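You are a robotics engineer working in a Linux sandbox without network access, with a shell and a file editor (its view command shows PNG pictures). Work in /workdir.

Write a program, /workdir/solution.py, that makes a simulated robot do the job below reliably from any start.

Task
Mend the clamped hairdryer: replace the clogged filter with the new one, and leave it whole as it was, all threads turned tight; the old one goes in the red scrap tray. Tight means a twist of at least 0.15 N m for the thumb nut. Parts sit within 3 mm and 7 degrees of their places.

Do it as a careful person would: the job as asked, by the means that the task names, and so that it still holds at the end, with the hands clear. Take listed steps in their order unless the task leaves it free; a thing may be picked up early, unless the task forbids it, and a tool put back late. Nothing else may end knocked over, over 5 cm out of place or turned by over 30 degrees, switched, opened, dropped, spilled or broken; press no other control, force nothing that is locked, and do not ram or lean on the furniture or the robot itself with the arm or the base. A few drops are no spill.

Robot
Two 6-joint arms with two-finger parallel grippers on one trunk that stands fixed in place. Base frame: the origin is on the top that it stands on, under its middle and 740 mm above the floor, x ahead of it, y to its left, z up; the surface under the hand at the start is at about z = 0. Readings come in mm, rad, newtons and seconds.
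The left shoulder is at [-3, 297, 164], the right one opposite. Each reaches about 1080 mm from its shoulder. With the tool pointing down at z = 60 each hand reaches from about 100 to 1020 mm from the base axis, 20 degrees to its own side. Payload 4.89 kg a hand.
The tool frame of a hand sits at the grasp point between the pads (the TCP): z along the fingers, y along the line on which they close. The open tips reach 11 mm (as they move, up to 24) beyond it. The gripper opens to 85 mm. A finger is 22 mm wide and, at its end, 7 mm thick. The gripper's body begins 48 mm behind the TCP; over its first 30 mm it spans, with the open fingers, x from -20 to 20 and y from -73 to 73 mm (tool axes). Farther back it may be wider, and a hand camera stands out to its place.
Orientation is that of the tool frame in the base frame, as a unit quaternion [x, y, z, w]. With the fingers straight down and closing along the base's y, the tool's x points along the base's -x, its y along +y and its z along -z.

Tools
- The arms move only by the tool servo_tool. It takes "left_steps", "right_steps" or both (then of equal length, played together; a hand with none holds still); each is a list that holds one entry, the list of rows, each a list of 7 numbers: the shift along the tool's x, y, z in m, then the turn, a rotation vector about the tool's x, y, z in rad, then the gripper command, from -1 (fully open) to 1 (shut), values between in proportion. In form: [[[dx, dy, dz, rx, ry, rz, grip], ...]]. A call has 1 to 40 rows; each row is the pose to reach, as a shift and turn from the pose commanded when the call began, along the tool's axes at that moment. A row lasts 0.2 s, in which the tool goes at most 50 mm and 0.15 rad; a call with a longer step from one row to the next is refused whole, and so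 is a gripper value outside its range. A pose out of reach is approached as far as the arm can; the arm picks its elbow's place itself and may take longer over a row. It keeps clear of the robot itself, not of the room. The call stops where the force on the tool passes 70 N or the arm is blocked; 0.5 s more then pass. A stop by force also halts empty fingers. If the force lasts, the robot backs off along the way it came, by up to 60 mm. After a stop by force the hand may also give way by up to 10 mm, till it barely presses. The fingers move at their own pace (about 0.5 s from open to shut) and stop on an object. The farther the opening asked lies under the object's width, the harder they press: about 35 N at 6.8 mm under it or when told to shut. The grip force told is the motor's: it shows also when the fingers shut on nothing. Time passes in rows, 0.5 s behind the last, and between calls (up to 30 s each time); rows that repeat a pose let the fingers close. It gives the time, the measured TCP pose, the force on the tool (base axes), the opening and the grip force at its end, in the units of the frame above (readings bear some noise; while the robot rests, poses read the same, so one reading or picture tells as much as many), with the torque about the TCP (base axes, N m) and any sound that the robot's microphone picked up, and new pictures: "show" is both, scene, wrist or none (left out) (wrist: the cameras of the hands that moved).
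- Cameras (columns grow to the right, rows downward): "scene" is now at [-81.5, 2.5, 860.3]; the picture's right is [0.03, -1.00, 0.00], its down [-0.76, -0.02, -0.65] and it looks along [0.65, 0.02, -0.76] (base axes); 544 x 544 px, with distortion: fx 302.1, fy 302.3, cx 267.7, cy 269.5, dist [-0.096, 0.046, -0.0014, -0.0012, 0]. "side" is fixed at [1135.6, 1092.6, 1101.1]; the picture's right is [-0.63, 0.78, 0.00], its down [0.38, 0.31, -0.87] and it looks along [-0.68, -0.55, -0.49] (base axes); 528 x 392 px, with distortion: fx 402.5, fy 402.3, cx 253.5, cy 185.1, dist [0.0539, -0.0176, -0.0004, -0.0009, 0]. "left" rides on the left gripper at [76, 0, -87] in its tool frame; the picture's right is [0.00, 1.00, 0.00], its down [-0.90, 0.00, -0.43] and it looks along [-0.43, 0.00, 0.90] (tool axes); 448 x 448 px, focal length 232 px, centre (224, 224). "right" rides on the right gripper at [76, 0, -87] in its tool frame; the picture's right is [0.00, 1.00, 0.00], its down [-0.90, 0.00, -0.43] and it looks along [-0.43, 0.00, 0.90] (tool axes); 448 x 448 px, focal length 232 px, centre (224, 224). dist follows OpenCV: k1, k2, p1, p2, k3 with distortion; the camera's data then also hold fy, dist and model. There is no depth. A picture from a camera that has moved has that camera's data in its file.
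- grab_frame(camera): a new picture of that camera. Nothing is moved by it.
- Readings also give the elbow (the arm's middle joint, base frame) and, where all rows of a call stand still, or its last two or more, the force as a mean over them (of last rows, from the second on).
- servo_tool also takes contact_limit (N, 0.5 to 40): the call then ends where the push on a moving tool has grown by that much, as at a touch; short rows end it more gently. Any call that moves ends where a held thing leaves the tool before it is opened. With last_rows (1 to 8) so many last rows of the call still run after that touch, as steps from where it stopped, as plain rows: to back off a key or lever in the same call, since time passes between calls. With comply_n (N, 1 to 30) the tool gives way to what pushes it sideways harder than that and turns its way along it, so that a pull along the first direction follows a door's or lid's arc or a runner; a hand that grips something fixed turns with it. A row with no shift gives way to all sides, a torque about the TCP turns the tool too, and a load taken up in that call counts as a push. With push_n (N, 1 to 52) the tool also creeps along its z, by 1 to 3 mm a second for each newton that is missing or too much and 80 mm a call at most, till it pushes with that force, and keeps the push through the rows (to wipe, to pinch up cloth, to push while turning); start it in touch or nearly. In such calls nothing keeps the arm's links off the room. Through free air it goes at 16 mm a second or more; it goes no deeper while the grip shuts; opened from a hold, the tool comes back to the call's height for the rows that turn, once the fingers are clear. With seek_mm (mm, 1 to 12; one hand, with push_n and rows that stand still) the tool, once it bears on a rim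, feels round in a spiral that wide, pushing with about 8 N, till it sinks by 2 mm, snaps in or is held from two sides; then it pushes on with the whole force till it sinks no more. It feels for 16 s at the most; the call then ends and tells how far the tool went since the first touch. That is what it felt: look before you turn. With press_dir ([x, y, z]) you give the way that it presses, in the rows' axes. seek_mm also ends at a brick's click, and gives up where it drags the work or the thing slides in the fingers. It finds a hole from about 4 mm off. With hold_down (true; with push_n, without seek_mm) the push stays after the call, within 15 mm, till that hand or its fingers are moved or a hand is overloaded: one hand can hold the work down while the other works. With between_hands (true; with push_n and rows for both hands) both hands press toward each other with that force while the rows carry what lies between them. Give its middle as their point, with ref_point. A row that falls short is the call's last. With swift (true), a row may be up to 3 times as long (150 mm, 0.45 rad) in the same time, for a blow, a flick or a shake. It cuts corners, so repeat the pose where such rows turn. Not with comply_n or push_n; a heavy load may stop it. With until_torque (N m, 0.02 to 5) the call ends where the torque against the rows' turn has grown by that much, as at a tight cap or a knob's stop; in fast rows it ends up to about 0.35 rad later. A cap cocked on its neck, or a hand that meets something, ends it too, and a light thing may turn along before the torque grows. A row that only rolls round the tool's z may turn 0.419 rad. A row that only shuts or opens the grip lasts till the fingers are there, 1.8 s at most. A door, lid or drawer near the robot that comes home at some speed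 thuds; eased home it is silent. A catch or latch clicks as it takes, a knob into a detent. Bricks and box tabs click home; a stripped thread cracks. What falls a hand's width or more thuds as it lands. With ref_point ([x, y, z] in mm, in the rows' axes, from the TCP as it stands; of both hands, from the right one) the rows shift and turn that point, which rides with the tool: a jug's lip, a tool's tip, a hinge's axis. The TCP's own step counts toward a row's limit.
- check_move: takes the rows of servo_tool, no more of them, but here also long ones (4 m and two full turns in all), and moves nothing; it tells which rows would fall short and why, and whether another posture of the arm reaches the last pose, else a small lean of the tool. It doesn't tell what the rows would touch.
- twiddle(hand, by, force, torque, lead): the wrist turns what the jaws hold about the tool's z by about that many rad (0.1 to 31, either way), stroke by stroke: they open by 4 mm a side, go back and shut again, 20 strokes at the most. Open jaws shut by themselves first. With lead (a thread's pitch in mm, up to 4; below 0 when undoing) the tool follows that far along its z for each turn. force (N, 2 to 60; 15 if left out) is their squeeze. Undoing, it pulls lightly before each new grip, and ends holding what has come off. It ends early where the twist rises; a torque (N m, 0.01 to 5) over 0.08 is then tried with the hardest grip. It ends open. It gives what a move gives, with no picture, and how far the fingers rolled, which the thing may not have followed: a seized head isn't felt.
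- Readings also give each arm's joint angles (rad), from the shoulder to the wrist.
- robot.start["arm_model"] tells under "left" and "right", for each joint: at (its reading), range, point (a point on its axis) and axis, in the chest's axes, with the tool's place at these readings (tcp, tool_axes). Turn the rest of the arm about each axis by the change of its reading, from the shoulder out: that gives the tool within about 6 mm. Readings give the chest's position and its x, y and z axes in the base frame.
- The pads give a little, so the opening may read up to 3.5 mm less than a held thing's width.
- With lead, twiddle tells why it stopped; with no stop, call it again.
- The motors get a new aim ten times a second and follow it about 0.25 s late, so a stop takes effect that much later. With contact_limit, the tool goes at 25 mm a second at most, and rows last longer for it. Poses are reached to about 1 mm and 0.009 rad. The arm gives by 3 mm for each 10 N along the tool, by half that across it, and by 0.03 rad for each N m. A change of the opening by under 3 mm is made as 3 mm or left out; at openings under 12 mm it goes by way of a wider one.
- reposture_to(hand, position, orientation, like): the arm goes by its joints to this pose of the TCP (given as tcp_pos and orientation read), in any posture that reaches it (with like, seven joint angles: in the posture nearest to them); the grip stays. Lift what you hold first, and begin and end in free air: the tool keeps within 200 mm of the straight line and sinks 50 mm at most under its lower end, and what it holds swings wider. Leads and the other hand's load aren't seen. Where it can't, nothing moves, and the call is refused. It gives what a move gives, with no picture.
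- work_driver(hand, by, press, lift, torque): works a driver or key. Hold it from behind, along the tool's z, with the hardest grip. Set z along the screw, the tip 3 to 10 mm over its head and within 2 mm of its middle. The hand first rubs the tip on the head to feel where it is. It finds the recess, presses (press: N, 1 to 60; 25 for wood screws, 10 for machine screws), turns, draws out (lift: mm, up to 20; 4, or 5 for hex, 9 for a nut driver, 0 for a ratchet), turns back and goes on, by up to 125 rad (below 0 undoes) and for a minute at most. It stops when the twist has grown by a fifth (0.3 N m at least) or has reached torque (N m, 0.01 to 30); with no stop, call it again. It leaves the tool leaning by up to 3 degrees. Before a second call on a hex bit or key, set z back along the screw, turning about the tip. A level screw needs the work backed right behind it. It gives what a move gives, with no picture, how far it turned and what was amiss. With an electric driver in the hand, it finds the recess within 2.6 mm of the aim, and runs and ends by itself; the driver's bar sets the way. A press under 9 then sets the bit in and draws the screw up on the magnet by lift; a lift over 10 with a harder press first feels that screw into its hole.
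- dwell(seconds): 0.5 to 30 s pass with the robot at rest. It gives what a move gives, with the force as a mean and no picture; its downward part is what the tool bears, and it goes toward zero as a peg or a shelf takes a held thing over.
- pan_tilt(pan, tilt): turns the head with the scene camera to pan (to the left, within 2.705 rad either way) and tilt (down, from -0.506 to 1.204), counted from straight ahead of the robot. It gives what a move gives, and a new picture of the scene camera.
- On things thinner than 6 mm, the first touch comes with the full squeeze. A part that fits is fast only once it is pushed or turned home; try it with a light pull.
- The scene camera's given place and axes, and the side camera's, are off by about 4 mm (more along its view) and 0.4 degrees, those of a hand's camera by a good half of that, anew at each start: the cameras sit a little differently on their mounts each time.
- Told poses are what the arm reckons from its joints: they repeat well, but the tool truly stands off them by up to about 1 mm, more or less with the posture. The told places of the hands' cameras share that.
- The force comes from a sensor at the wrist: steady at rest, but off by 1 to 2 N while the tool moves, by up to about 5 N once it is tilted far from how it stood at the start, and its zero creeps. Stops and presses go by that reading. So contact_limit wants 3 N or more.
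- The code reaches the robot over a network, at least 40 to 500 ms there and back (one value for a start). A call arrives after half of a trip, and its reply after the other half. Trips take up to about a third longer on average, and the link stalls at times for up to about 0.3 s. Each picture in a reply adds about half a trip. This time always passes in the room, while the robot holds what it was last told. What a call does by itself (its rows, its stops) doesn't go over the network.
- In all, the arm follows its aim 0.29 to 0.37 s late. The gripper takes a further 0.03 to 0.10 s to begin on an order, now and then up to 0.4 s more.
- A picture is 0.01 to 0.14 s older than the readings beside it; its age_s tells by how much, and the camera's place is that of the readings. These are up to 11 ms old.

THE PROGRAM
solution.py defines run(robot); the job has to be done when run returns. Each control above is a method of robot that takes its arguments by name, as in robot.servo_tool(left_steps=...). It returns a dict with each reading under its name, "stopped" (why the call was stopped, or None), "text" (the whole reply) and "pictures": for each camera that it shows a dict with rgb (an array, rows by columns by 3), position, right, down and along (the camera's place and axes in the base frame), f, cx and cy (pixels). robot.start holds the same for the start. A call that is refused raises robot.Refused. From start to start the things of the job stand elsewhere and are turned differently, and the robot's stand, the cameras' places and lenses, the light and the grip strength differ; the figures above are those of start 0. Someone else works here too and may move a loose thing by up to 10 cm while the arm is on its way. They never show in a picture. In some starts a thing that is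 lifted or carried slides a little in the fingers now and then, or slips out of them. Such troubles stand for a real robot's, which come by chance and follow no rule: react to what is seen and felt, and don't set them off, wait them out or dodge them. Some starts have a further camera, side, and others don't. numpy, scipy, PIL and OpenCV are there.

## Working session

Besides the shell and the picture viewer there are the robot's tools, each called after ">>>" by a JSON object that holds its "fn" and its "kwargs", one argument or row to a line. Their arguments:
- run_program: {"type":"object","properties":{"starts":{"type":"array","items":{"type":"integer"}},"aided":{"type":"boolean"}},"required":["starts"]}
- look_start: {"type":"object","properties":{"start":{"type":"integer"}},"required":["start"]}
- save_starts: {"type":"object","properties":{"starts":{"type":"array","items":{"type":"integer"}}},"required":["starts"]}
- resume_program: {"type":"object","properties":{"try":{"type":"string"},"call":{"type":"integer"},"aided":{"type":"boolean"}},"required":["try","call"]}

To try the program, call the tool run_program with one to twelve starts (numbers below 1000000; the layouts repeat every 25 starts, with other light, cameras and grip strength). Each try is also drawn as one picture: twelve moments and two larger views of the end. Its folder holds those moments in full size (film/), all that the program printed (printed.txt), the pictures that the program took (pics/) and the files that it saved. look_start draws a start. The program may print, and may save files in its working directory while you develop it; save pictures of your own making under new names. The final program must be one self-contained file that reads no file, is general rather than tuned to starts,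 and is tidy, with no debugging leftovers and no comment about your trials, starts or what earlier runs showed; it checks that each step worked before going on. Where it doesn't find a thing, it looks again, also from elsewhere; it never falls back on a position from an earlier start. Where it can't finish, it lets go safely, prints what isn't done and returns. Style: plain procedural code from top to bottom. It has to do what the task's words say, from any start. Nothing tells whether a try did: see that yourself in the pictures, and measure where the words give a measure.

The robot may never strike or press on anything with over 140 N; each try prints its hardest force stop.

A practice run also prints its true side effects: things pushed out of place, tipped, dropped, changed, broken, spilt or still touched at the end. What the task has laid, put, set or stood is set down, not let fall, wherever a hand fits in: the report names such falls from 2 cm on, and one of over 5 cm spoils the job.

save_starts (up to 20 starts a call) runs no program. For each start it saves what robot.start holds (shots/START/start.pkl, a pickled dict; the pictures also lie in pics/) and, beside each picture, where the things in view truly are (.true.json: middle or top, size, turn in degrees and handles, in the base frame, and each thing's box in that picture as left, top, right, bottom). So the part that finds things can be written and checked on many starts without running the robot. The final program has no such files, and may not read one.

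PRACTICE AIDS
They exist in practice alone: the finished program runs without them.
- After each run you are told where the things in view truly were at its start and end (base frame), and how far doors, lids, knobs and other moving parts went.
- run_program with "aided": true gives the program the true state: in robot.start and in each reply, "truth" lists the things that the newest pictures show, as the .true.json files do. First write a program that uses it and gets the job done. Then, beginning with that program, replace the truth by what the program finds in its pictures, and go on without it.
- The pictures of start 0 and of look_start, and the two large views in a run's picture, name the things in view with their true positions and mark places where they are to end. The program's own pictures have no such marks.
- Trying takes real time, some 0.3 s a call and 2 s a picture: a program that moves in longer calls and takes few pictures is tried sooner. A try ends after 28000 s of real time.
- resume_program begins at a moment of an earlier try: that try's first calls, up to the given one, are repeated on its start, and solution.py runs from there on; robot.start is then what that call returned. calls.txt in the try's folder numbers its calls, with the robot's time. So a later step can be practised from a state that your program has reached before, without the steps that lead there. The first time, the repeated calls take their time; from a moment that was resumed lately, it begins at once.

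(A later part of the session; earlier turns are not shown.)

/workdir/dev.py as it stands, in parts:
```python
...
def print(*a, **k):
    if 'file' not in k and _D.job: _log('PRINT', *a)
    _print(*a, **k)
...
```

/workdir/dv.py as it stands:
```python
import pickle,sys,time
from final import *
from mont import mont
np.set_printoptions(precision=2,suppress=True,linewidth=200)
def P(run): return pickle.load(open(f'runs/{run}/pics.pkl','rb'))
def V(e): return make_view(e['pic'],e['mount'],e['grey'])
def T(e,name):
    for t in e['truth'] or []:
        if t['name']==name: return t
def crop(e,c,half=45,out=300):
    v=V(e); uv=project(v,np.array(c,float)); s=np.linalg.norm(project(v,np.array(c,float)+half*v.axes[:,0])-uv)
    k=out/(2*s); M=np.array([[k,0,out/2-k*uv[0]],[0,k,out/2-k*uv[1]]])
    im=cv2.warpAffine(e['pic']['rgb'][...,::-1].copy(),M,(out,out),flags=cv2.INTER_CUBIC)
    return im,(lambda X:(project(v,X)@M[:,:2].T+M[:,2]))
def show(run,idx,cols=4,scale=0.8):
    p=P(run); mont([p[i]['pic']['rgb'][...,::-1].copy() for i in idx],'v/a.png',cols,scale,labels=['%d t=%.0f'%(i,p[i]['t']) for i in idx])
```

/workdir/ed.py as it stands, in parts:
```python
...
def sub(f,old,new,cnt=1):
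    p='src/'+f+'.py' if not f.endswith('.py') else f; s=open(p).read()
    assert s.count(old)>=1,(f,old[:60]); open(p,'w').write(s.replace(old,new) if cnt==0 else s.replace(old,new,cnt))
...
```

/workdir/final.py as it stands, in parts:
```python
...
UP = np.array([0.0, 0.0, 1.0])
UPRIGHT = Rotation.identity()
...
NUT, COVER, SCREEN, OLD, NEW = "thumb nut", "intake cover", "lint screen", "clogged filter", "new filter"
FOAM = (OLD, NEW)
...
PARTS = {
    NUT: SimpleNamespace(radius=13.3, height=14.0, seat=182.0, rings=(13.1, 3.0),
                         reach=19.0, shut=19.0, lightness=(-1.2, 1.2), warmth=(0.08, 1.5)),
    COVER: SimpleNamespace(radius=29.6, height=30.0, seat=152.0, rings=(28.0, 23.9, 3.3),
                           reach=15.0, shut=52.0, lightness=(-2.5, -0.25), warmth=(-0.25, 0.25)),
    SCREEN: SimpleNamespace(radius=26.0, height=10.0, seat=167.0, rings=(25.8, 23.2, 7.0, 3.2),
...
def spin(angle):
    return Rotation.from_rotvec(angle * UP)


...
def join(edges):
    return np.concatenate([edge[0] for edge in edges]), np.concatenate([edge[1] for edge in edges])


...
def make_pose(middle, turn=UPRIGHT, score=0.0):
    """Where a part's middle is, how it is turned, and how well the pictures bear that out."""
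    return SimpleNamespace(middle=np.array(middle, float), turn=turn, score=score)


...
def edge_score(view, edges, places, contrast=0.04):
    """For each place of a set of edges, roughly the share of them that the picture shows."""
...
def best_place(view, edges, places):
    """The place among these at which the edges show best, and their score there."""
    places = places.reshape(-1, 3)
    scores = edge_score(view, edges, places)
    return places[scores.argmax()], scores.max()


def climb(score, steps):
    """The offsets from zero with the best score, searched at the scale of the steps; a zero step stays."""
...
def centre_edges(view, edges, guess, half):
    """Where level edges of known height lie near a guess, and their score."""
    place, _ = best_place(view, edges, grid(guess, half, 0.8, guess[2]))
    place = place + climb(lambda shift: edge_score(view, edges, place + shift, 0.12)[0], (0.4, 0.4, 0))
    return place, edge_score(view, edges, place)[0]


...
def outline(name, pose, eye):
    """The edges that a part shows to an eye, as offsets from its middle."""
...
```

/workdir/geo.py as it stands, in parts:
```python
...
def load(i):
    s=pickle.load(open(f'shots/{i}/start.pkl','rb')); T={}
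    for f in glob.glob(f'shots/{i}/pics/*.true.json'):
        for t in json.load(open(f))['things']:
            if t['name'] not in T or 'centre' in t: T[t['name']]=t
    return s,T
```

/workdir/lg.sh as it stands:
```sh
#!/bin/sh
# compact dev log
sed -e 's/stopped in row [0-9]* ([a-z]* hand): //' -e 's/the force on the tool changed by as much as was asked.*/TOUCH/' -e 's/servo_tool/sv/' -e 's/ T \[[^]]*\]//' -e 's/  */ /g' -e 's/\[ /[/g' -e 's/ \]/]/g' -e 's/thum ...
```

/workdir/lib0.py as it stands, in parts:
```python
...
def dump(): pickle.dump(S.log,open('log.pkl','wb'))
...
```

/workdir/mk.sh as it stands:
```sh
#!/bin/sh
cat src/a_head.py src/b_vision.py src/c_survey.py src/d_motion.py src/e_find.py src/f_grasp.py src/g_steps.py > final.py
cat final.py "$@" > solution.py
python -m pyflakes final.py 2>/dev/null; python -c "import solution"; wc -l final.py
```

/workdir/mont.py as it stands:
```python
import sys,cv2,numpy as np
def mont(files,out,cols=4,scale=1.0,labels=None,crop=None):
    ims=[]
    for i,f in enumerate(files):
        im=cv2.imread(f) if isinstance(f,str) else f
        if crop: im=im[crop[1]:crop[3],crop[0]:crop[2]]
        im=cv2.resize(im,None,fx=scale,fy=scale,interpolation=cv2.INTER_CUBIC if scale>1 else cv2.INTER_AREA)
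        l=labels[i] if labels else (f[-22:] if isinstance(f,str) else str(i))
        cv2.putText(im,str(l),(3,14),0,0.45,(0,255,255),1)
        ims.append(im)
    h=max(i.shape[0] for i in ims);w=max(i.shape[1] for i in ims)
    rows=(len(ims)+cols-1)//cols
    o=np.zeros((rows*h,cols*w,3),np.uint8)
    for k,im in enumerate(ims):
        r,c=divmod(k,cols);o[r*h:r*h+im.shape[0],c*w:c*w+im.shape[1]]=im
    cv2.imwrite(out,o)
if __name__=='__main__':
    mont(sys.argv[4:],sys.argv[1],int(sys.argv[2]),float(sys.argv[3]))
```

```bash
cd /workdir && cat ed.py; grep -n "for sense" src/*.py; ./lg.sh 019_start13 230 | grep -v 'reject\|tray ' | sed -n '/STAGE old/,/STAGE nut/p' | head -90
```

```text
import re
def sub(f,old,new,cnt=1):
    p='src/'+f+'.py' if not f.endswith('.py') else f; s=open(p).read()
    assert s.count(old)>=1,(f,old[:60]); open(p,'w').write(s.replace(old,new) if cnt==0 else s.replace(old,new,cnt))
def fn(f,name,new):
    """replace a whole top-level function"""
    p='src/'+f+'.py'; s=open(p).read()
    m=re.search(r'^def '+name+r'\(.*?(?=^\S|\Z)',s[0:],re.S|re.M) if False else None
    i=s.index('\ndef '+name+'(')+1; m=re.search(r'\n\n\n(?=\S)',s[i:]); j=i+m.end() if m else len(s)
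    new=new.strip('\n'); open(p,'w').write(s[:i]+((new+('\n\n\n' if m else '\n')) if new else '')+s[j:])
src/f_grasp.py:85:    for sense in (1,) if name == COVER else (1, -1):
 432.5 STAGE old 1.5 [615.2 348.2 62.] 0.7853981633974483 tilt 85.94366926962343
 452.8 PRINT The old: staged.
 459.6 find old pic 45 [634.8 365.4 6.8] tilt 3.4 sc 0.84 ERR [0.8 0.4 -1.2] ttilt 180
 462.0 grasps left 715 yaw 0.00 lean 0.00 open 66 z 24.0 cost -1.4
 462.0 grasps left 715 yaw 0.00 lean 0.00 open 66 z 24.0 cost -1.4
 469.1 recheck 6 old pic 47 [-0.2 -0.6 0.] [634.6 364.8 7.5] tilt 0.0 sc 0.77 ERR [0.6 -0.2 -0.5] ttilt 180
 469.1 recheck 2.4 old pic 47 [0.2 -0. 0.] [634.6 364.8 7.5] tilt 0.0 sc 0.77 ERR [0.6 -0.2 -0.5] ttilt 180
 469.1 grasps left 715 yaw 0.00 lean 0.00 open 66 z 24.0 cost -1.4
 477.2 recheck 3 old pic 48 [0.1 -0.2 0.] [634.7 364.6 7.5] tilt 0.0 sc 0.83 ERR [0.7 -0.4 -0.5] ttilt 180
 494.0 sv left [523.1 179.1 28.6] F [-0.3, 0.0, 1.0] w 42.9 3.3 TOUCH
 499.5 set down left [522.4 179.5 5.] yaw 0.00 lean 0.00 swing 0.22
 502.2 find old pic 50 [522.4 179.8 11.6] tilt 1.7 sc 0.88 ERR [0.4 0.8 -0.4] ttilt 180
 510.0 find new pic 53 [457.4 -371.8 12.6] tilt 5.8 sc 0.88 ERR [-1.6 -0.8 0.6] ttilt 0
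 510.0 grasps right 510 yaw 0.00 lean 0.00 open 60 z 35.0 cost 1.7
 513.3 stud [486. -82.6 190.] off [0.5 -0.1 0.] 0.70
 513.3 grasps right 534 yaw 0.00 lean 0.00 open 60 z 35.0 cost 1.7
 524.5 recheck 6 new pic 55 [1. 1. 0.] [458.4 -370.8 12.5] tilt 0.0 sc 0.74 ERR [-0.6 0.2 0.5] ttilt 0
 524.5 recheck 2.4 new pic 55 [0.7 0.1 0.] [458.4 -370.8 12.5] tilt 0.0 sc 0.74 ERR [-0.6 0.2 0.5] ttilt 0
 524.5 grasps right 576 yaw 0.00 lean 0.00 open 60 z 35.0 cost 1.7
 541.2 sv right [455.8 -380.7 32.6] F [2.7, 1.0, 0.5] w 60.3 0.0 TOUCH
 541.2 PRINT The new: the fingers met something on the way.
 550.9 find new pic 57 [456.6 -371.4 13.] tilt 1.1 sc 0.87 ERR [-1.4 -0.4 1.] ttilt 0
 550.9 grasps right 540 yaw 0.00 lean 0.00 open 60 z 35.0 cost 1.7
 554.9 stud [486. -82.9 190.] off [-0.1 -0.4 0.] 0.76
 554.9 grasps right 544 yaw 0.00 lean 0.00 open 60 z 35.0 cost 1.7
 564.5 recheck 6 new pic 59 [-0.1 -0.2 0.] [456.5 -371.6 12.5] tilt 0.0 sc 0.85 ERR [-1.5 -0.6 0.5] ttilt 0
 564.5 recheck 2.4 new pic 59 [-0.2 -0.2 0.] [456.5 -371.5 12.5] tilt 0.0 sc 0.85 ERR [-1.5 -0.5 0.5] ttilt 0
 564.5 grasps right 557 yaw 0.00 lean 0.00 open 60 z 35.0 cost 1.7
 584.5 recheck 3 new pic 60 [1.2 0.1 0.] [457.6 -371.4 12.5] tilt 0.0 sc 0.71 ERR [-0.4 -0.4 0.5] ttilt 0
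 589.3 sv right [466.5 -377.7 31.8] F [0.4, -0.2, 1.0] w 44.7 7.5 the held thing left the tool; the commanded pose is now th
 594.1 STAGE new 1.5 [589.2 -221.1 62.] -0.5235987755982988 tilt 114.18243238508309
 604.4 sv right [617.3 -235.7 83.2] F [-0.5, 0.1, -0.8] w 44.1 1.5 the arm was blocked (upper arm on something outside); the c
 604.4 BLOCKED [616.9 -237.1 78.] -0.52 1.50 at [617.3 -235.7 83.2] -0.31 0.87 [-0.007, 0.796, 0.0, 1.161, 1.107, 1.344, 0.195] time: 604.4 left_tcp_pos: [485.7, 289.7, 389.9] left_orientation: [-0.002, 1.0, 0.0, -0.002] left_wris
 604.4 PRINT The new: the right hand was stopped: the arm was blocked (upper arm on something outside); the commanded pose is now the measured one.
 614.8 sv right [475.4 -224.4 41.8] F [0.4, 1.4, -1.0] w 38.0 14.7 TOUCH
 619.8 set down right [477. -225. 0.] yaw 0.00 lean 0.00 swing 0.14
 623.3 find new pic 62 [472.5 -225.5 8.7] tilt 1.2 sc 0.92 ERR [-1.5 -0.5 0.7] ttilt 0
 623.3 grasps right 585 yaw 0.00 lean 0.00 open 66 z 24.0 cost -1.4
 626.7 stud [485.8 -82.7 190.] off [-0.2 0.2 0.] 0.79
 626.7 grasps right 585 yaw 0.00 lean 0.00 open 66 z 24.0 cost -1.4
 633.8 recheck 6 new pic 64 [0.4 0.2 0.] [472.9 -225.3 7.5] tilt 0.0 sc 0.87 ERR [-1.1 -0.3 -0.5] ttilt 0
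 633.8 recheck 2.4 new pic 64 [0.3 0. 0.] [472.9 -225.3 7.5] tilt 0.0 sc 0.87 ERR [-1.1 -0.3 -0.5] ttilt 0
 633.8 grasps right 585 yaw 0.00 lean 0.00 open 66 z 24.0 cost -1.4
 648.7 recheck 3 new pic 65 [0.3 -0.2 0.] [473.2 -225.5 7.5] tilt 0.0 sc 0.86 ERR [-0.8 -0.5 -0.5] ttilt 0
 653.1 sv right [472.3 -225.2 23.6] F [0.5, 0.7, 1.9] w 46.4 9.8 the held thing left the tool; the commanded pose is now th
 664.4 held new pic 66 slide [-0.1 -0.3 0.] w 42.0 3.1 [485.2 -82.8 208.1] tilt 0.2 sc 0.87 ERR [0.2 -0.8 -0.9] ttilt 0
 670.5 sv right [484.5 -82.2 212.6] F [1.5, 0.5, 0.6] w 42.0 3.1 TOUCH
 674.6 sv right [485. -82.3 201.3] F [0.8, 0.4, 0.4] w 42.9 6.1 seek it sank and bears again, or is held from two sides; the com
 676.0 sv right [485. -82.3 200.8] F [0.4, 0.5, 0.5] w 43.2 6.4 TOUCH
 680.3 sv right [485.3 -82.4 196.3] F [0.3, 1.1, 0.3] w 43.2 6.7 seek it sank and bears again, or is held from two sides; the com
 680.3 PRINT The new: its hole did not find the stud.
 681.8 sv right [485.2 -82.6 219.8] F [0.6, 0.7, -0.6] w 42.0 2.8 the held thing left the tool; the commanded pose is now the
 692.5 sv right [464.3 -237.2 25.8] F [0.5, 0.6, 0.4] w 42.0 3.2 TOUCH
 697.9 set down right [465. -237. 0.] yaw 0.00 lean 0.00 swing 0.12
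 700.7 find new pic 68 [465.6 -237.4 7.4] tilt 2.0 sc 0.92 ERR [-0.4 -0.4 -0.6] ttilt 0
 700.7 grasps right 605 yaw 0.00 lean 0.00 open 66 z 24.0 cost -1.4
 704.2 stud [485.9 -82.9 190.] off [0.1 -0.2 0.] 0.84
 704.2 grasps right 605 yaw 0.00 lean 0.00 open 66 z 24.0 cost -1.4
 711.5 recheck 6 new pic 70 [-0.3 -0.1 0.] [465.2 -237.5 7.5] tilt 0.0 sc 0.88 ERR [-0.8 -0.5 -0.5] ttilt 0
 711.5 recheck 2.4 new pic 70 [-0.2 0.1 0.] [465.2 -237.5 7.5] tilt 0.0 sc 0.88 ERR [-0.8 -0.5 -0.5] ttilt 0
 711.5 grasps right 605 yaw 0.00 lean 0.00 open 66 z 24.0 cost -1.4
 726.5 recheck 3 new pic 71 [0.5 0.1 0.] [465.8 -237.4 7.5] tilt 0.0 sc 0.88 ERR [-0.2 -0.4 -0.5] ttilt 0
 730.9 sv right [465.8 -237.6 23.9] F [-0.4, 0.9, 0.9] w 45.5 6.8 the held thing left the tool; the commanded pose is now th
 742.5 held new pic 72 slide [0.6 0.1 0.] w 42.3 2.6 [486.9 -83.3 207.8] tilt 0.6 sc 0.86 ERR [-0.1 -0.3 -0.2] ttilt 0
 747.3 sv right [486.3 -82.9 201.2] F [0.2, 2.0, 0.3] w 42.3 2.9 TOUCH
 758.4 sv right [486.2 -83. 173.9] F [-0.4, 2.4, 0.3] w 42.3 1.9 seek it sank and bears again, or is held from two sides; the com
 764.8 find new pic 74 [486.4 -82.9 159.1] tilt 1.5 sc 0.74 ERR [-0.6 -0.9 -0.9] ttilt 0
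 772.4 find screen pic 76 [511.6 368.5 5.5] tilt 0.5 sc 0.88 ERR [-0.4 0.5 0.5] ttilt 0
 772.4 grasps left 725 yaw 0.00 lean 0.00 open 66 z 22.5 cost -1.4
 776.5 stud [486.9 -82.8 190.] off [0.6 -0.7 0.] 0.68
 776.5 grasps left 725 yaw 0.00 lean 0.00 open 66 z 22.5 cost -1.4
 786.3 recheck 6 screen pic 78 [0.5 -0.2 0.] [512.1 368.3 5.] tilt 0.0 sc 0.91 ERR [0.1 0.3 0.] ttilt 0
 786.3 recheck 2.4 screen pic 78 [0.5 -0.1 0.] [512.1 368.3 5.] tilt 0.0 sc 0.91 ERR [0.1 0.3 0.] ttilt 0
 786.3 grasps left 726 yaw 0.00 lean 0.00 open 66 z 22.5 cost -1.4
 794.4 recheck 3 screen pic 79 [0.3 0.2 0.] [512.4 368.5 5.] tilt 0.0 sc 0.92 ERR [0.4 0.5 0.] ttilt 0
 805.8 held screen pic 80 slide [0.3 0.3 0.] w 50.5 28.5 [487.1 -82.3 205.9] tilt 0.9 sc 0.90 ERR [0.1 -0.3 -0.1] ttilt 1
 820.4 find screen pic 82 [486.2 -83.1 172.3] tilt 2.2 sc 0.79 ERR [0.2 -0.1 0.3] ttilt 0
 826.8 find cover pic 84 [418. 354.6 13.9] tilt 1.2 sc 0.70 ERR [0. -0.4 -1.1] ttilt 0
 826.8 grasps left 665 yaw 0.00 lean 0.00 open 73 z 30.0 cost -1.4
 831.4 stud [485.8 -83.7 190.] off [-1.2 -0.9 0.] 0.55
 831.4 grasps left 665 yaw 0.00 lean 0.00 open 73 z 30.0 cost -1.4
 839.9 recheck 6 cover pic 86 [-0.5 -0.1 0.] [417.5 354.4 15.] tilt 0.0 sc 0.81 ERR [-0.5 -0.6 0.] ttilt 0
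 839.9 recheck 2.4 cover pic 86 [-0.5 0.1 0.] [417.5 354.4 15.] tilt 0.0 sc 0.81 ERR [-0.5 -0.6 0.] ttilt 0
 839.9 grasps left 665 yaw 0.00 lean 0.00 open 73 z 30.0 cost -1.4
 848.2 recheck 3 cover pic 87 [0.3 0.1 0.] [417.8 354.5 15.] tilt 0.0 sc 0.83 ERR [-0.2 -0.5 0.] ttilt 0
 859.8 held cover pic 88 slide [0.7 0.2 0.] w 59.2 36.0 [488.5 -83.3 215.9] tilt 0.2 sc 0.74 ERR [-0.5 -0.3 -0.1] ttilt 0
 868.2 sv left [486.9 -83.3 196.1] F [0.6, 0.4, 1.1] w 59.2 36.2 TOUCH
 871.6 sv left [486.2 -83. 181.6] F [-0.8, -0.3, 1.4] w 59.2 36.1 seek it sank and bears again, or is held from two sides; the comm
 879.6 find cover pic 90 [486.9 -82.5 166.8] tilt 1.0 sc 0.61 ERR [0.9 0.5 -0.2] ttilt 0
 884.8 find nut pic 92 [331. 309.6 5.9] tilt 2.4 sc 0.94 ERR [-0. 0.6 -1.1] ttilt 0
```

```bash
cd /workdir && ./lg.sh 019_start10 170 | grep -v 'reject\|tray \|stud ' | sed -n '/STAGE screen/,/STAGE nut/p' | head -90; ./lg.sh 019_start1 170 | grep -v 'reject\|tray \|stud \|grasps\|recheck 6\|recheck 3' | sed -n '/STAGE nut/,$p' | tail -32
```

```text
 590.9 STAGE screen 1.0 [630.9 372.9 38.] 0.7853981633974483 tilt 85.89643930910026
 609.5 PRINT The screen: staged.
 645.6 find screen pic 64 [619.6 361.6 25.9] tilt 90.0 sc 0.71 ERR [0.6 0.6 -0.1] ttilt 90
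 645.6 grasps left 70 yaw 0.79 lean -0.50 open 66 z 38.9 cost 2.6
 654.1 grasps left 70 yaw 0.79 lean -0.50 open 66 z 38.9 cost 2.6
 664.2 recheck 6 screen pic 66 [0.4 0.2 0.] [620. 361.8 26.] tilt 90.0 sc 0.65 ERR [1. 0.8 0.] ttilt 90
 664.2 recheck 2.4 screen pic 66 [0.3 0.2 0.] [620. 361.8 26.] tilt 90.0 sc 0.65 ERR [1. 0.8 0.] ttilt 90
 664.2 grasps left 70 yaw 0.79 lean -0.50 open 66 z 38.9 cost 2.6
 670.1 recheck 3 screen pic 67 [-0. 0.1 0.] [620. 361.9 26.] tilt 90.0 sc 0.71 ERR [1. 0.9 0.] ttilt 90
 675.3 PRINT The screen: there is no free place for it.
 686.0 sv left [617.3 359.7 40.5] F [-0.7, 0.6, 0.7] w 50.5 43.3 TOUCH
 691.5 set down left [618. 360. 0.] yaw 0.00 lean 0.00 swing -0.13
 694.7 find screen pic 69 [631.9 359.8 3.2] tilt 1.2 sc 0.87 ERR [-1.1 -0.2 -1.8] ttilt 180
 694.7 grasps left 725 yaw 0.00 lean 0.00 open 66 z 22.5 cost -1.4
 699.2 grasps left 725 yaw 0.00 lean 0.00 open 66 z 22.5 cost -1.4
 707.6 recheck 6 screen pic 71 [-1.4 4.8 0.] [630.5 364.6 5.] tilt 0.0 sc 0.05
 707.6 PRINT The screen: it is no longer where it was seen.
 716.2 find screen pic 73 [615.3 411.4 5.6] tilt 2.1 sc 0.90
 716.2 grasps left 725 yaw 0.00 lean 0.00 open 66 z 22.5 cost -1.4
 721.0 grasps left 725 yaw 0.00 lean 0.00 open 66 z 22.5 cost -1.4
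 730.6 recheck 6 screen pic 75 [1.5 -0.1 0.] [616.9 411.3 5.] tilt 0.0 sc 0.82
 730.6 recheck 2.4 screen pic 75 [0.9 0.2 0.] [616.9 411.3 5.] tilt 0.0 sc 0.82
 730.6 grasps left 730 yaw 0.00 lean 0.00 open 66 z 22.5 cost -1.4
 739.9 recheck 3 screen pic 76 [0.1 0.3 0.] [617. 411.6 5.] tilt 0.0 sc 0.67
 756.2 held screen pic 77 slide [5.8 0.3 0.] w 50.0 41.3 [554.6 -151. 206.4] tilt 0.4 sc 0.64 ERR [5.6 0. -6.6] ttilt 180
 764.5 sv left [541.9 -151.4 205.8] F [-0.6, 0.4, 1.6] w 50.0 42.0 TOUCH
 781.0 sv left [547.8 -151.2 185.3] F [-0.8, -0.6, 2.9] w 50.0 41.5 seek it sank and bears again, or is held from two sides; the comm
 787.9 find screen pic 79 [547.7 -151.1 172.2] tilt 1.5 sc 0.80 ERR [0.7 -0.1 0.2] ttilt 180
 792.8 find cover pic 81 [644.4 93.1 13.8] tilt 1.9 sc 0.72 ERR [-0.6 0.1 -1.2] ttilt 0
 792.8 grasps left 590 yaw 0.00 lean 0.00 open 73 z 30.0 cost -1.4
 796.0 grasps left 590 yaw 0.00 lean 0.00 open 73 z 30.0 cost -1.4
 805.1 recheck 6 cover pic 83 [0.4 -0.3 0.] [644.8 92.8 15.] tilt 0.0 sc 0.76 ERR [-0.2 -0.2 0.] ttilt 0
 805.1 recheck 2.4 cover pic 83 [1.1 0.1 0.] [644.8 92.8 15.] tilt 0.0 sc 0.76 ERR [-0.2 -0.2 0.] ttilt 0
 805.1 grasps left 590 yaw 0.00 lean 0.00 open 73 z 30.0 cost -1.4
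 814.1 recheck 3 cover pic 84 [1. -0. 0.] [645.8 92.8 15.] tilt 0.0 sc 0.74 ERR [0.8 -0.2 0.] ttilt 0
 819.1 STAGE cover 1.5 [653. 106.8 62.] 1.0471975511965976 tilt 114.18298371484914
 836.6 PRINT The cover: staged.
 858.8 find cover pic 87 [677.5 140.2 13.7] tilt 178.5 sc 0.85 ERR [0.5 0.2 -1.3] ttilt 180
 858.8 grasps left 648 yaw 0.00 lean -0.50 open 73 z 28.2 cost 18.0
 867.7 grasps left 648 yaw 0.00 lean -0.50 open 73 z 28.2 cost 18.0
 876.9 recheck 6 cover pic 89 [0.2 -0.1 0.] [677.7 140.1 15.] tilt 180.0 sc 0.83 ERR [0.7 0.1 0.] ttilt 180
 876.9 recheck 2.4 cover pic 89 [0.1 -0.3 0.] [677.7 140.1 15.] tilt 180.0 sc 0.82 ERR [0.7 0.1 0.] ttilt 180
 876.9 grasps left 648 yaw 0.00 lean -0.50 open 73 z 28.2 cost 18.0
 885.9 recheck 3 cover pic 90 [-1.2 0.4 0.] [676.5 140.5 15.] tilt 180.0 sc 0.81 ERR [-0.5 0.5 0.] ttilt 180
 905.0 sv left [654. 102.7 38.7] F [-0.7, 0.4, 1.8] w 59.7 43.8 TOUCH
 911.2 set down left [645. 93. 0.] yaw 0.79 lean 1.00 swing 0.31
 932.5 find cover pic 93 [646.2 96.2 28.2] tilt 88.6 sc 0.69 ERR [1.2 0.2 -1.8] ttilt 90
 932.5 grasps left 55 yaw -2.34 lean -0.50 open 73 z 40.3 cost 3.2
 939.4 grasps left 55 yaw -2.34 lean -0.50 open 73 z 40.3 cost 3.2
 949.9 recheck 6 cover pic 95 [0.2 2.4 0.] [646.4 98.6 29.6] tilt 90.0 sc 0.30 ERR [1.4 2.6 -0.4] ttilt 90
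 949.9 PRINT The cover: it is no longer where it was seen.
 976.4 find cover pic 98 [647.3 96.9 27.6] tilt 86.8 sc 0.71 ERR [2.3 0.9 -2.4] ttilt 90
 976.4 grasps left 55 yaw -2.34 lean -0.50 open 73 z 40.3 cost 3.2
 983.2 grasps left 55 yaw -2.34 lean -0.50 open 73 z 40.3 cost 3.2
 993.6 recheck 6 cover pic 100 [-2. 0.6 0.] [645.3 97.5 29.6] tilt 90.0 sc 0.29 ERR [0.3 1.5 -0.4] ttilt 90
 993.6 PRINT The cover: it is no longer where it was seen.
1020.4 find cover pic 103 [647.3 97.2 28.1] tilt 86.5 sc 0.70 ERR [2.3 1.2 -1.9] ttilt 90
1020.4 grasps left 55 yaw -2.34 lean -0.50 open 73 z 40.3 cost 3.2
1027.3 grasps left 55 yaw -2.34 lean -0.50 open 73 z 40.3 cost 3.2
1037.7 recheck 6 cover pic 105 [-0.7 1.1 0.] [646.6 98.4 29.6] tilt 90.0 sc 0.32 ERR [1.6 2.4 -0.4] ttilt 90
1037.7 recheck 2.4 cover pic 105 [-0.4 -0.1 0.] [645.9 96.9 29.6] tilt 90.0 sc 0.81 ERR [0.9 0.9 -0.4] ttilt 90
1037.7 grasps left 55 yaw 0.78 lean -0.25 open 73 z 41.6 cost 3.6
1061.9 recheck 3 cover pic 106 [0.8 0.3 0.] [646.7 97.2 29.6] tilt 90.0 sc 0.49 ERR [1.7 1.2 -0.4] ttilt 90
1085.6 sv left [652.4 100.7 33.] F [-1.1, 1.0, 1.5] w 59.1 43.9 TOUCH
1092.5 set down left [645. 93. 0.] yaw 0.79 lean 1.00 swing 0.31
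1099.7 find cover pic 108 [645.5 94.6 14.9] tilt 0.2 sc 0.71 ERR [-0.5 0.6 -0.1] ttilt 0
1099.7 grasps left 600 yaw 0.00 lean 0.00 open 73 z 30.0 cost -1.4
1103.3 grasps left 600 yaw 0.00 lean 0.00 open 73 z 30.0 cost -1.4
1110.5 recheck 6 cover pic 110 [0.9 -0.2 0.] [646.4 94.4 15.] tilt 0.0 sc 0.82 ERR [0.4 0.4 0.] ttilt 0
1110.5 recheck 2.4 cover pic 110 [1. -0.2 0.] [646.4 94.4 15.] tilt 0.0 sc 0.82 ERR [0.4 0.4 0.] ttilt 0
1110.5 grasps left 600 yaw 0.00 lean 0.00 open 73 z 30.0 cost -1.4
1119.3 recheck 3 cover pic 111 [0.3 0.3 0.] [646.6 94.8 15.] tilt 0.0 sc 0.84 ERR [0.6 0.8 0.] ttilt 0
1132.6 held cover pic 112 slide [0.3 0.1 0.] w 59.7 43.6 [547.8 -150.6 217.] tilt 0.4 sc 0.71 ERR [0.8 0.4 -0.] ttilt 0
1145.0 sv left [548.7 -150.6 182.6] F [-1.0, -0.1, 0.6] w 59.7 43.5 TOUCH
1154.0 find cover pic 114 [548.5 -150.6 167.2] tilt 0.3 sc 0.58 ERR [0.5 0.4 0.2] ttilt 0
1158.8 find nut pic 116 [437.8 8.9 5.8] tilt 1.5 sc 0.93 ERR [-0.2 -0.1 -1.2] ttilt 0
1158.8 grasps left 540 yaw 0.00 lean 0.00 open 41 z 26.0 cost -1.4
1161.9 grasps left 540 yaw 0.00 lean 0.00 open 41 z 26.0 cost -1.4
1171.2 recheck 6 nut pic 118 [1.1 0.1 0.] [438.9 9. 7.] tilt 0.0 sc 0.86 ERR [0.9 0. 0.] ttilt 0
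1171.2 recheck 2.4 nut pic 118 [1.1 0.4 0.] [438.9 9. 7.] tilt 0.0 sc 0.86 ERR [0.9 0. 0.] ttilt 0
1171.2 grasps left 542 yaw 0.00 lean 0.00 open 41 z 26.0 cost -1.4
1180.2 recheck 3 nut pic 119 [0.4 0.3 0.] [439.3 9.3 7.] tilt 0.0 sc 0.85 ERR [1.3 0.3 0.] ttilt 0
1185.9 STAGE nut 1.0 [454.5 15.5 26.2] 0.5235987755982988 tilt 86.22759505874183
1031.6 find nut pic 132 [428.3 -45.1 5.8] tilt 0.9 sc 0.94
1039.3 recheck 2.4 nut pic 134 [0.4 0. 0.] [428.8 -45.3 7.] tilt 180.0 sc 0.91
1050.9 sv left [429. -45.5 68.7] F [0.0, 0.8, -1.0] w 18.9 0.1 the held thing left the tool; the commanded pose is now the 
1050.9 PRINT The nut: it slipped out of the fingers.
1056.3 find nut pic 137 [425.5 -41.7 4.] tilt 1.5 sc 0.94
1064.2 recheck 2.4 nut pic 139 [0.5 -0.2 0.] [426.3 -41.9 7.] tilt 180.0 sc 0.92
1082.1 sv left [428.6 -44.8 26.1] F [-0.3, 0.5, 0.5] w 26.2 18.6 TOUCH
1087.1 set down left [429. -45. 0.] yaw 0.00 lean 0.00 swing 0.67
1089.3 find nut pic 142 [428.9 -44.7 2.6] tilt 1.9 sc 0.93
1097.2 recheck 2.4 nut pic 144 [0.2 0.1 0.] [429.2 -45. 7.] tilt 180.0 sc 0.91
1114.3 sv left [429.5 -45.4 26.4] F [0.4, 0.4, 0.7] w 26.2 18.6 TOUCH
1119.5 set down left [429. -45. 0.] yaw 0.00 lean 0.00 swing 0.67
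1121.8 find nut pic 147 [428.8 -45.2 6.3] tilt 1.6 sc 0.94
1129.8 recheck 2.4 nut pic 149 [1.3 -0.3 0.] [429.7 -45.6 7.] tilt 0.0 sc 0.85
1145.7 held nut pic 151 slide [-0.2 -0.5 0.] w 26.2 18.4 [580.2 -179.1 208.1] tilt 0.3 sc 0.70 ERR [0.2 -0.1 0.1] ttilt 180
1149.5 sv left [581.2 -178.4 213.9] F [-0.5, -0.1, 0.9] w 25.9 17.5 TOUCH
1156.4 sv left [585.5 -180.6 214.5] F [-3.8, 2.9, -0.8] w 25.5 17.1 seek it sank and bears again, or is held from two sides; the comm
1221.3 twiddle left [580.9 -178.5 211.2] F [-0.9, 0.8, 0.5] w 38.8 0.0 
1230.5 find nut pic 153 [581.1 -178.7 190.1] tilt 1.7 sc 0.74 ERR [1.1 0.3 -1.9] ttilt 180
1233.6 recheck 2.4 nut pic 154 [0.7 -0.3 0.] [581.7 -179. 189.] tilt 0.0 sc 0.78 ERR [1.7 0. -3.] ttilt 180
1313.4 twiddle left [581.3 -179. 206.5] F [-0.3, 0.3, 0.0] w 40.2 0.1 the twist at the wrist rose to the torque asked for
1321.4 find nut pic 156 [581.6 -179.4 185.9] tilt 0.6 sc 0.72 ERR [1.6 -0.4 -3.1] ttilt 180
1324.6 recheck 2.4 nut pic 157 [-1.1 0.1 0.] [580.3 -179.2 189.] tilt 0.0 sc 0.77 ERR [0.3 -0.2 0.] ttilt 180
1361.7 twiddle left [581.2 -179. 208.] F [-0.4, 0.2, 0.3] w 39.5 0.0 it turns too hard, or the strokes slip, at about 0.51 N m
1365.5 find nut pic 159 [581.7 -178.9 186.3] tilt 0.4 sc 0.73 ERR [1.7 1.1 -2.7] ttilt 180
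1368.6 recheck 2.4 nut pic 160 [-1.4 -0.1 0.] [580.3 -179. 189.] tilt 0.0 sc 0.77 ERR [0.3 1. 0.] ttilt 180
1386.5 twiddle left [580.3 -178.7 207.9] F [0.5, 0.3, 1.1] w 39.2 0.2 the twist at the wrist rose to the torque asked for
1390.2 find nut pic 162 [580.9 -179.1 187.4] tilt 1.6 sc 0.74 ERR [0.9 0.9 -1.6] ttilt 180
1393.4 recheck 2.4 nut pic 163 [-0.6 -0.1 0.] [580.4 -179.3 189.] tilt 0.0 sc 0.75
1406.0 sv left [580.9 -179.3 208.3] F [-1.0, 0.5, 0.4] w 25.5 15.5 the torque grew by the amount asked; the commanded pose is 
1411.9 find old pic 165 [557.7 154.5 13.1] tilt 2.2 sc 0.88
1415.5 PRINT The hairdryer is mended.
```

```bash
cd /workdir && python - <<'E'
import re,glob,numpy as np
for f in sorted(glob.glob('runs/0*/dev.txt')):
    for l in open(f):
        if ' held ' in l and 'slide' in l:
            m=re.search(r'slide \[([^\]]*)\]',l); s=np.array(m.group(1).split(),float)
            e=re.search(r'ERR \[([^\]]*)\]',l); e=np.array(e.group(1).split(),float) if e else None
            if np.linalg.norm(s)>1.5 or (e is not None and np.linalg.norm(e)>2): print(f[5:-8],' '.join(l.split())[:160])
E
```

```text
014_start1 438.2 held new filter pic 48 slide [-1.5 1.6 0. ] w 43.0 0.0 [ 503. -344.7 221.5] tilt 0.6 sc 0.09 ERR [ 8. 15.3 209.5] ttilt 0
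014_start2 419.9 held new filter pic 48 slide [-0. 0.3 0. ] w 43.6 2.2 [ 550.2 -258.3 217.8] tilt 0.6 sc 0.79 ERR [-1.8 0.7 1.8] ttilt 1
014_start2 422.7 held new filter pic 49 slide [0.1 0.2 0. ] w 44.0 2.7 [604.3 14.4 217.1] tilt 0.5 sc 0.82 ERR [-1.7 0.4 2.1] ttilt 1
015_start25 534.7 held intake cover pic 67 slide [1. 0. 4.] w 58.3 19.9 [610.7 -60.2 225.7] tilt 0.3 sc 0.50
015_start34 424.2 held new filter pic 50 slide [ 1.7 -0.8 0. ] w 42.8 0.1 [697.7 -70.5 220.7] tilt 0.0 sc 0.10
016_start10 440.8 held clogged filter pic 44 slide [-1.4 -0.6 0. ] w 42.1 3.9 [ 546.8 -151.7 173.2] tilt 0.3 sc 0.50 ERR [-1.2 -0.7 1.2] ttilt 0
016_start10 511.8 held new filter pic 56 slide [-3. 0.1 0. ] w 43.2 2.2 [ 545.1 -149.7 207.9] tilt 0.2 sc 0.78 ERR [-2.9 0.3 4.9] ttilt 0
016_start10 549.5 held new filter pic 57 slide [-0.9 -1.5 0. ] w 43.2 0.1 [ 545.6 -149.5 207.8] tilt 0.2 sc 0.12 ERR [-2.4 0.5 47.8] ttilt 0
017_start2 507.3 held new filter pic 58 slide [0.4 1.9 0. ] w 43.6 2.5 [ 558.6 -233.5 59.4] tilt 0.0 sc 0.74 ERR [0.6 1.5 0.4] ttilt 2
017_start6 481.2 held new filter pic 55 slide [-10. 0.1 -10. ] w 42.7 0.2 [523.8 -49.2 198.5] tilt 0.5 sc 0.20 ERR [ 2.8 134.8 190.5] ttilt 0
017_start6 481.2 held new filter pic 56 slide [ 8. -0. 3.] w 42.7 0.2 [541.8 -49.3 211.5] tilt 0.5 sc 0.20 ERR [ 20.8 134.7 203.5] ttilt 0
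018_start6 475.5 held new filter pic 52 slide [-2.8 0.4 0. ] w 43.8 1.8 [529. -48.3 208.2] tilt 0.7 sc 0.76 ERR [-3. 0.7 4.2] ttilt 1
019_start10 756.2 held lint screen pic 77 slide [5.8 0.3 0. ] w 50.0 41.3 [ 554.6 -151. 206.4] tilt 0.4 sc 0.64 ERR [ 5.6 0. -6.6] ttilt 180
```

```bash
cd /workdir && python - <<'E'
from ed import *
sub('f_grasp','for sense in (1,) if name == COVER else (1, -1):','for sense in (1,) if name in (COVER, NUT) else (1, -1):')
E
./mk.sh; cat > t11.py <<'E'
import re,glob
from dv import *
rows=[]
for f in sorted(glob.glob('runs/01[4-9]*/dev.txt')):
    p=None
    for l in open(f):
        if ' held ' in l and 'slide' in l and 'ERR' in l:
            name=re.search(r'held (.*?) pic',l).group(1); k=int(re.search(r'pic (\d+)',l).group(1))
            a=[np.array(x.split(),float) for x in re.findall(r'\[([^\]]*)\]',l)]
            slide,est,err=a[:3]
            if np.linalg.norm(err)>20: continue
            p=p or P(f[5:-8]); e=p[k]
            rows.append((f[5:-8],name,k,e,est-slide,est-err,est))
pickle.dump(rows,open('held.pkl','wb')); print(len(rows))
E
python t11.py
```

```text
1404 final.py
135
```

```bash
cd /workdir && cat > t12.py <<'E'
from dv import *
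rows=pickle.load(open('held.pkl','rb'))
out=[]
for run,name,k,e,nom,tru,est in rows:
    v=V(e); turn=Rotation.from_quat(e['ori'])
    if abs(turn.apply(UP)[2])<0.99: continue
    sq=e['w']/(2*PARTS[name].radius) if name in FOAM else 1
    S=turn.as_matrix()@np.diag([1,sq,1])@turn.as_matrix().T
    t=UPRIGHT
    if name==COVER:
        t=max((spin(j*np.pi/64) for j in range(8)),key=lambda t:edge_score(v,outline(name,make_pose(est,t),v.eye),est)[0])
    pts,tg=outline(name,make_pose(nom,t),v.eye); edges=(pts@S,tg@S)
    lev,ls=centre_edges(v,edges,nom,2.4)
    sh=np.stack(np.meshgrid(np.arange(-10,10.1),[-1,0,1],np.arange(-10,12.1)),axis=-1).reshape(-1,3)
    m,_=best_place(v,edges,nom+turn.apply(sh))
    ray=(m-v.eye)/np.linalg.norm(m-v.eye)
    f=lambda q:edge_score(v,edges,q,0.12)[0]
    best=None
    for d in (-4,0,4):
        m0=m+d*ray
        B=np.array([ray*2,v.axes[:,0]*.4,np.cross(ray,v.axes[:,0])*.4])
        q=m0+climb(lambda o:f(m0+o@B),(1,1,1))@B
        if best is None or f(q)>f(best): best=q
    zs=np.stack(np.meshgrid([0],np.arange(-1.5,1.6,.5),np.arange(-12,12.1,.5)),axis=-1).reshape(-1,3)
    z,_=best_place(v,edges,nom+turn.apply(zs)); z=z+climb(lambda o:f(z+o),(0,.3,.4))
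    out.append((name,nom-tru,lev-tru,best-tru,z-tru,f(lev),f(best),f(z)))
    if np.linalg.norm(nom-tru)>2 or np.linalg.norm(best-tru)>3: print(run,name[:9],k,'nom',nom-tru,'lev',lev-tru,'free',best-tru,'z',z-tru,'%.2f %.2f %.2f'%out[-1][5:])
for n in PARTS:
    o=[x for x in out if x[0]==n]
    if o:
        print(n,len(o))
        for i,l in ((1,'nom'),(2,'lev'),(3,'free'),(4,'z')):
            a=np.array([x[i] for x in o]); print('  ',l,a.mean(0),a.std(0),abs(a).max(0))
        a=np.array([x[5:] for x in o]); print('   free-lev',np.percentile(a[:,1]-a[:,0],[50,90,100]),'z-lev',np.percentile(a[:,2]-a[:,0],[0,50,90,100]))
E
python t12.py
```

```text
014_start2 new filte 48 nom [-1.8  0.4  1.8] lev [-1.82  0.69  1.8 ] free [-2.19  0.68  2.32] z [-1.8   0.71  1.86] 0.69 0.69 0.69
014_start2 new filte 49 nom [-1.8  0.2  2.1] lev [-1.68  0.53  2.1 ] free [-1.94  0.54  2.43] z [-1.8   0.53  2.26] 0.71 0.71 0.71
016_start10 new filte 56 nom [0.1 0.2 4.9] lev [-2.76  0.37  4.9 ] free [-0.04  0.29  1.24] z [0.1  0.32 1.03] 0.63 0.67 0.67
016_start5 clogged f 45 nom [-0.1  0.5 -0.4] lev [-0.24  0.2  -0.4 ] free [ 1.6   0.28 -2.53] z [-0.1   0.18 -0.62] 0.68 0.71 0.68
016_start6 clogged f 45 nom [0.2 0.  0.2] lev [ 0.15 -0.14  0.2 ] free [ 2.27 -0.13 -2.4 ] z [ 0.2  -0.14  0.03] 0.60 0.64 0.60
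016_start6 clogged f 46 nom [ 0.6 -0.1  0.5] lev [ 0.35 -0.3   0.5 ] free [ 2.91 -0.31 -2.61] z [ 0.6  -0.3   0.02] 0.60 0.62 0.61
017_start0 new filte 55 nom [-0.6 -0.1  1.4] lev [-1.31 -0.18  1.4 ] free [-2.27 -0.14  2.81] z [-0.61 -0.28  0.71] 0.68 0.69 0.66
017_start1 thumb nut 96 nom [0.5 0.4 0. ] lev [0.82 0.51 0.  ] free [ 12.78   0.89 -15.22] z [ 0.5   0.53 -0.74] 0.59 0.68 0.58
017_start2 new filte 64 nom [-0.3  1.4  0.9] lev [0.37 0.83 0.9 ] free [-5.86 11.75  0.77] z [0.14 1.3  1.66] 0.29 0.32 0.30
017_start3 clogged f 46 nom [ 0.4  0.2 -0.7] lev [ 1.25  0.3  -0.7 ] free [-1.59  0.28  2.87] z [0.4  0.26 0.49] 0.68 0.76 0.71
017_start6 clogged f 44 nom [ 0.2  1.  -0.3] lev [ 1.1   1.27 -0.3 ] free [ 2.47  1.2  -2.18] z [0.2  1.13 0.45] 0.62 0.64 0.58
017_start7 clogged f 51 nom [-0.8 -0.4 -0.5] lev [-0.26 -0.21 -0.5 ] free [ 1.59 -0.12 -2.7 ] z [-0.8  -0.25 -0.02] 0.63 0.66 0.62
018_start0 new filte 52 nom [-0.5  0.2  1.1] lev [-0.84 -0.15  1.1 ] free [-1.76 -0.07  2.46] z [-0.5  -0.08  0.88] 0.66 0.68 0.65
018_start6 new filte 52 nom [-0.2  0.3  4.2] lev [-2.87  0.67  4.2 ] free [0.06 0.75 0.3 ] z [-0.22  0.71  0.65] 0.63 0.71 0.71
019_start1 thumb nut 151 nom [0.4 0.4 0.1] lev [ 0.17 -0.14  0.1 ] free [ 12.73   0.01 -14.93] z [ 0.4  -0.15 -0.45] 0.61 0.68 0.61
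019_start10 lint scre 77 nom [-0.2 -0.3 -6.6] lev [ 5.64  0.15 -6.6 ] free [-0.07  0.1   0.6 ] z [-0.21  0.13  0.76] 0.55 0.79 0.79
019_start2 new filte 63 nom [ 0.2  0.4 -0.1] lev [ 0.04  0.64 -0.1 ] free [-2.55  0.7   2.8 ] z [ 0.2   0.61 -0.27] 0.65 0.71 0.65
thumb nut 11
   nom [ 0.15 -0.07  0.07] [0.66 0.5  0.28] [1.3 1.1 0.6]
   lev [0.31 0.01 0.07] [0.6  0.36 0.28] [1.45 0.53 0.6 ]
   free [ 2.48  0.06 -2.61] [4.87 0.41 5.94] [12.78  0.89 15.22]
   z [0.15 0.01 0.14] [0.66 0.35 0.69] [1.3  0.53 1.6 ]
   free-lev [0.   0.07 0.08] z-lev [-0.02 -0.    0.    0.  ]
intake cover 19
   nom [0.36 0.22 0.17] [0.71 0.44 0.36] [1.7 1.3 1. ]
   lev [0.35 0.22 0.17] [0.54 0.31 0.36] [1.37 0.72 1.  ]
   free [-0.    0.23  0.6 ] [0.65 0.32 0.56] [1.4  0.7  1.63]
   z [0.36 0.24 0.21] [0.71 0.33 0.53] [1.7  0.71 1.54]
   free-lev [0.   0.02 0.04] z-lev [-0.01 -0.    0.    0.01]
lint screen 18
   nom [ 0.31  0.11 -0.38] [0.47 0.48 1.55] [1.5 1.2 6.6]
   lev [ 0.83  0.14 -0.38] [1.25 0.4  1.55] [5.64 0.78 6.6 ]
   free [-0.21  0.12  1.02] [0.54 0.39 0.44] [1.04 0.7  2.35]
   z [0.3  0.13 0.38] [0.48 0.4  0.34] [1.5  0.76 0.86]
   free-lev [0.02 0.03 0.24] z-lev [-0.01  0.01  0.02  0.24]
clogged filter 38
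   nom [0.12 0.2  0.12] [0.42 0.51 0.54] [0.9 1.8 1.5]
   lev [0.3  0.07 0.12] [0.6  0.52 0.54] [1.53 1.44 1.5 ]
   free [ 0.47  0.08 -0.12] [1.26 0.5  1.57] [2.91 1.44 2.87]
   z [0.11 0.06 0.3 ] [0.42 0.52 0.56] [0.9  1.51 1.85]
   free-lev [0.01 0.03 0.1 ] z-lev [-0.04  0.    0.01  0.04]
new filter 37
   nom [-0.08 -0.07  0.65] [0.59 0.46 1.13] [1.8 1.4 4.9]
   lev [-0.16  0.    0.65] [0.94 0.58 1.13] [2.87 1.15 4.9 ]
   free [-0.5   0.33  0.82] [1.62 1.98 1.33] [ 5.86 11.75  2.81]
   z [-0.07  0.01  0.57] [0.59 0.59 0.63] [1.8  1.3  2.26]
   free-lev [0.01 0.04 0.08] z-lev [-0.02 -0.    0.01  0.08]
```

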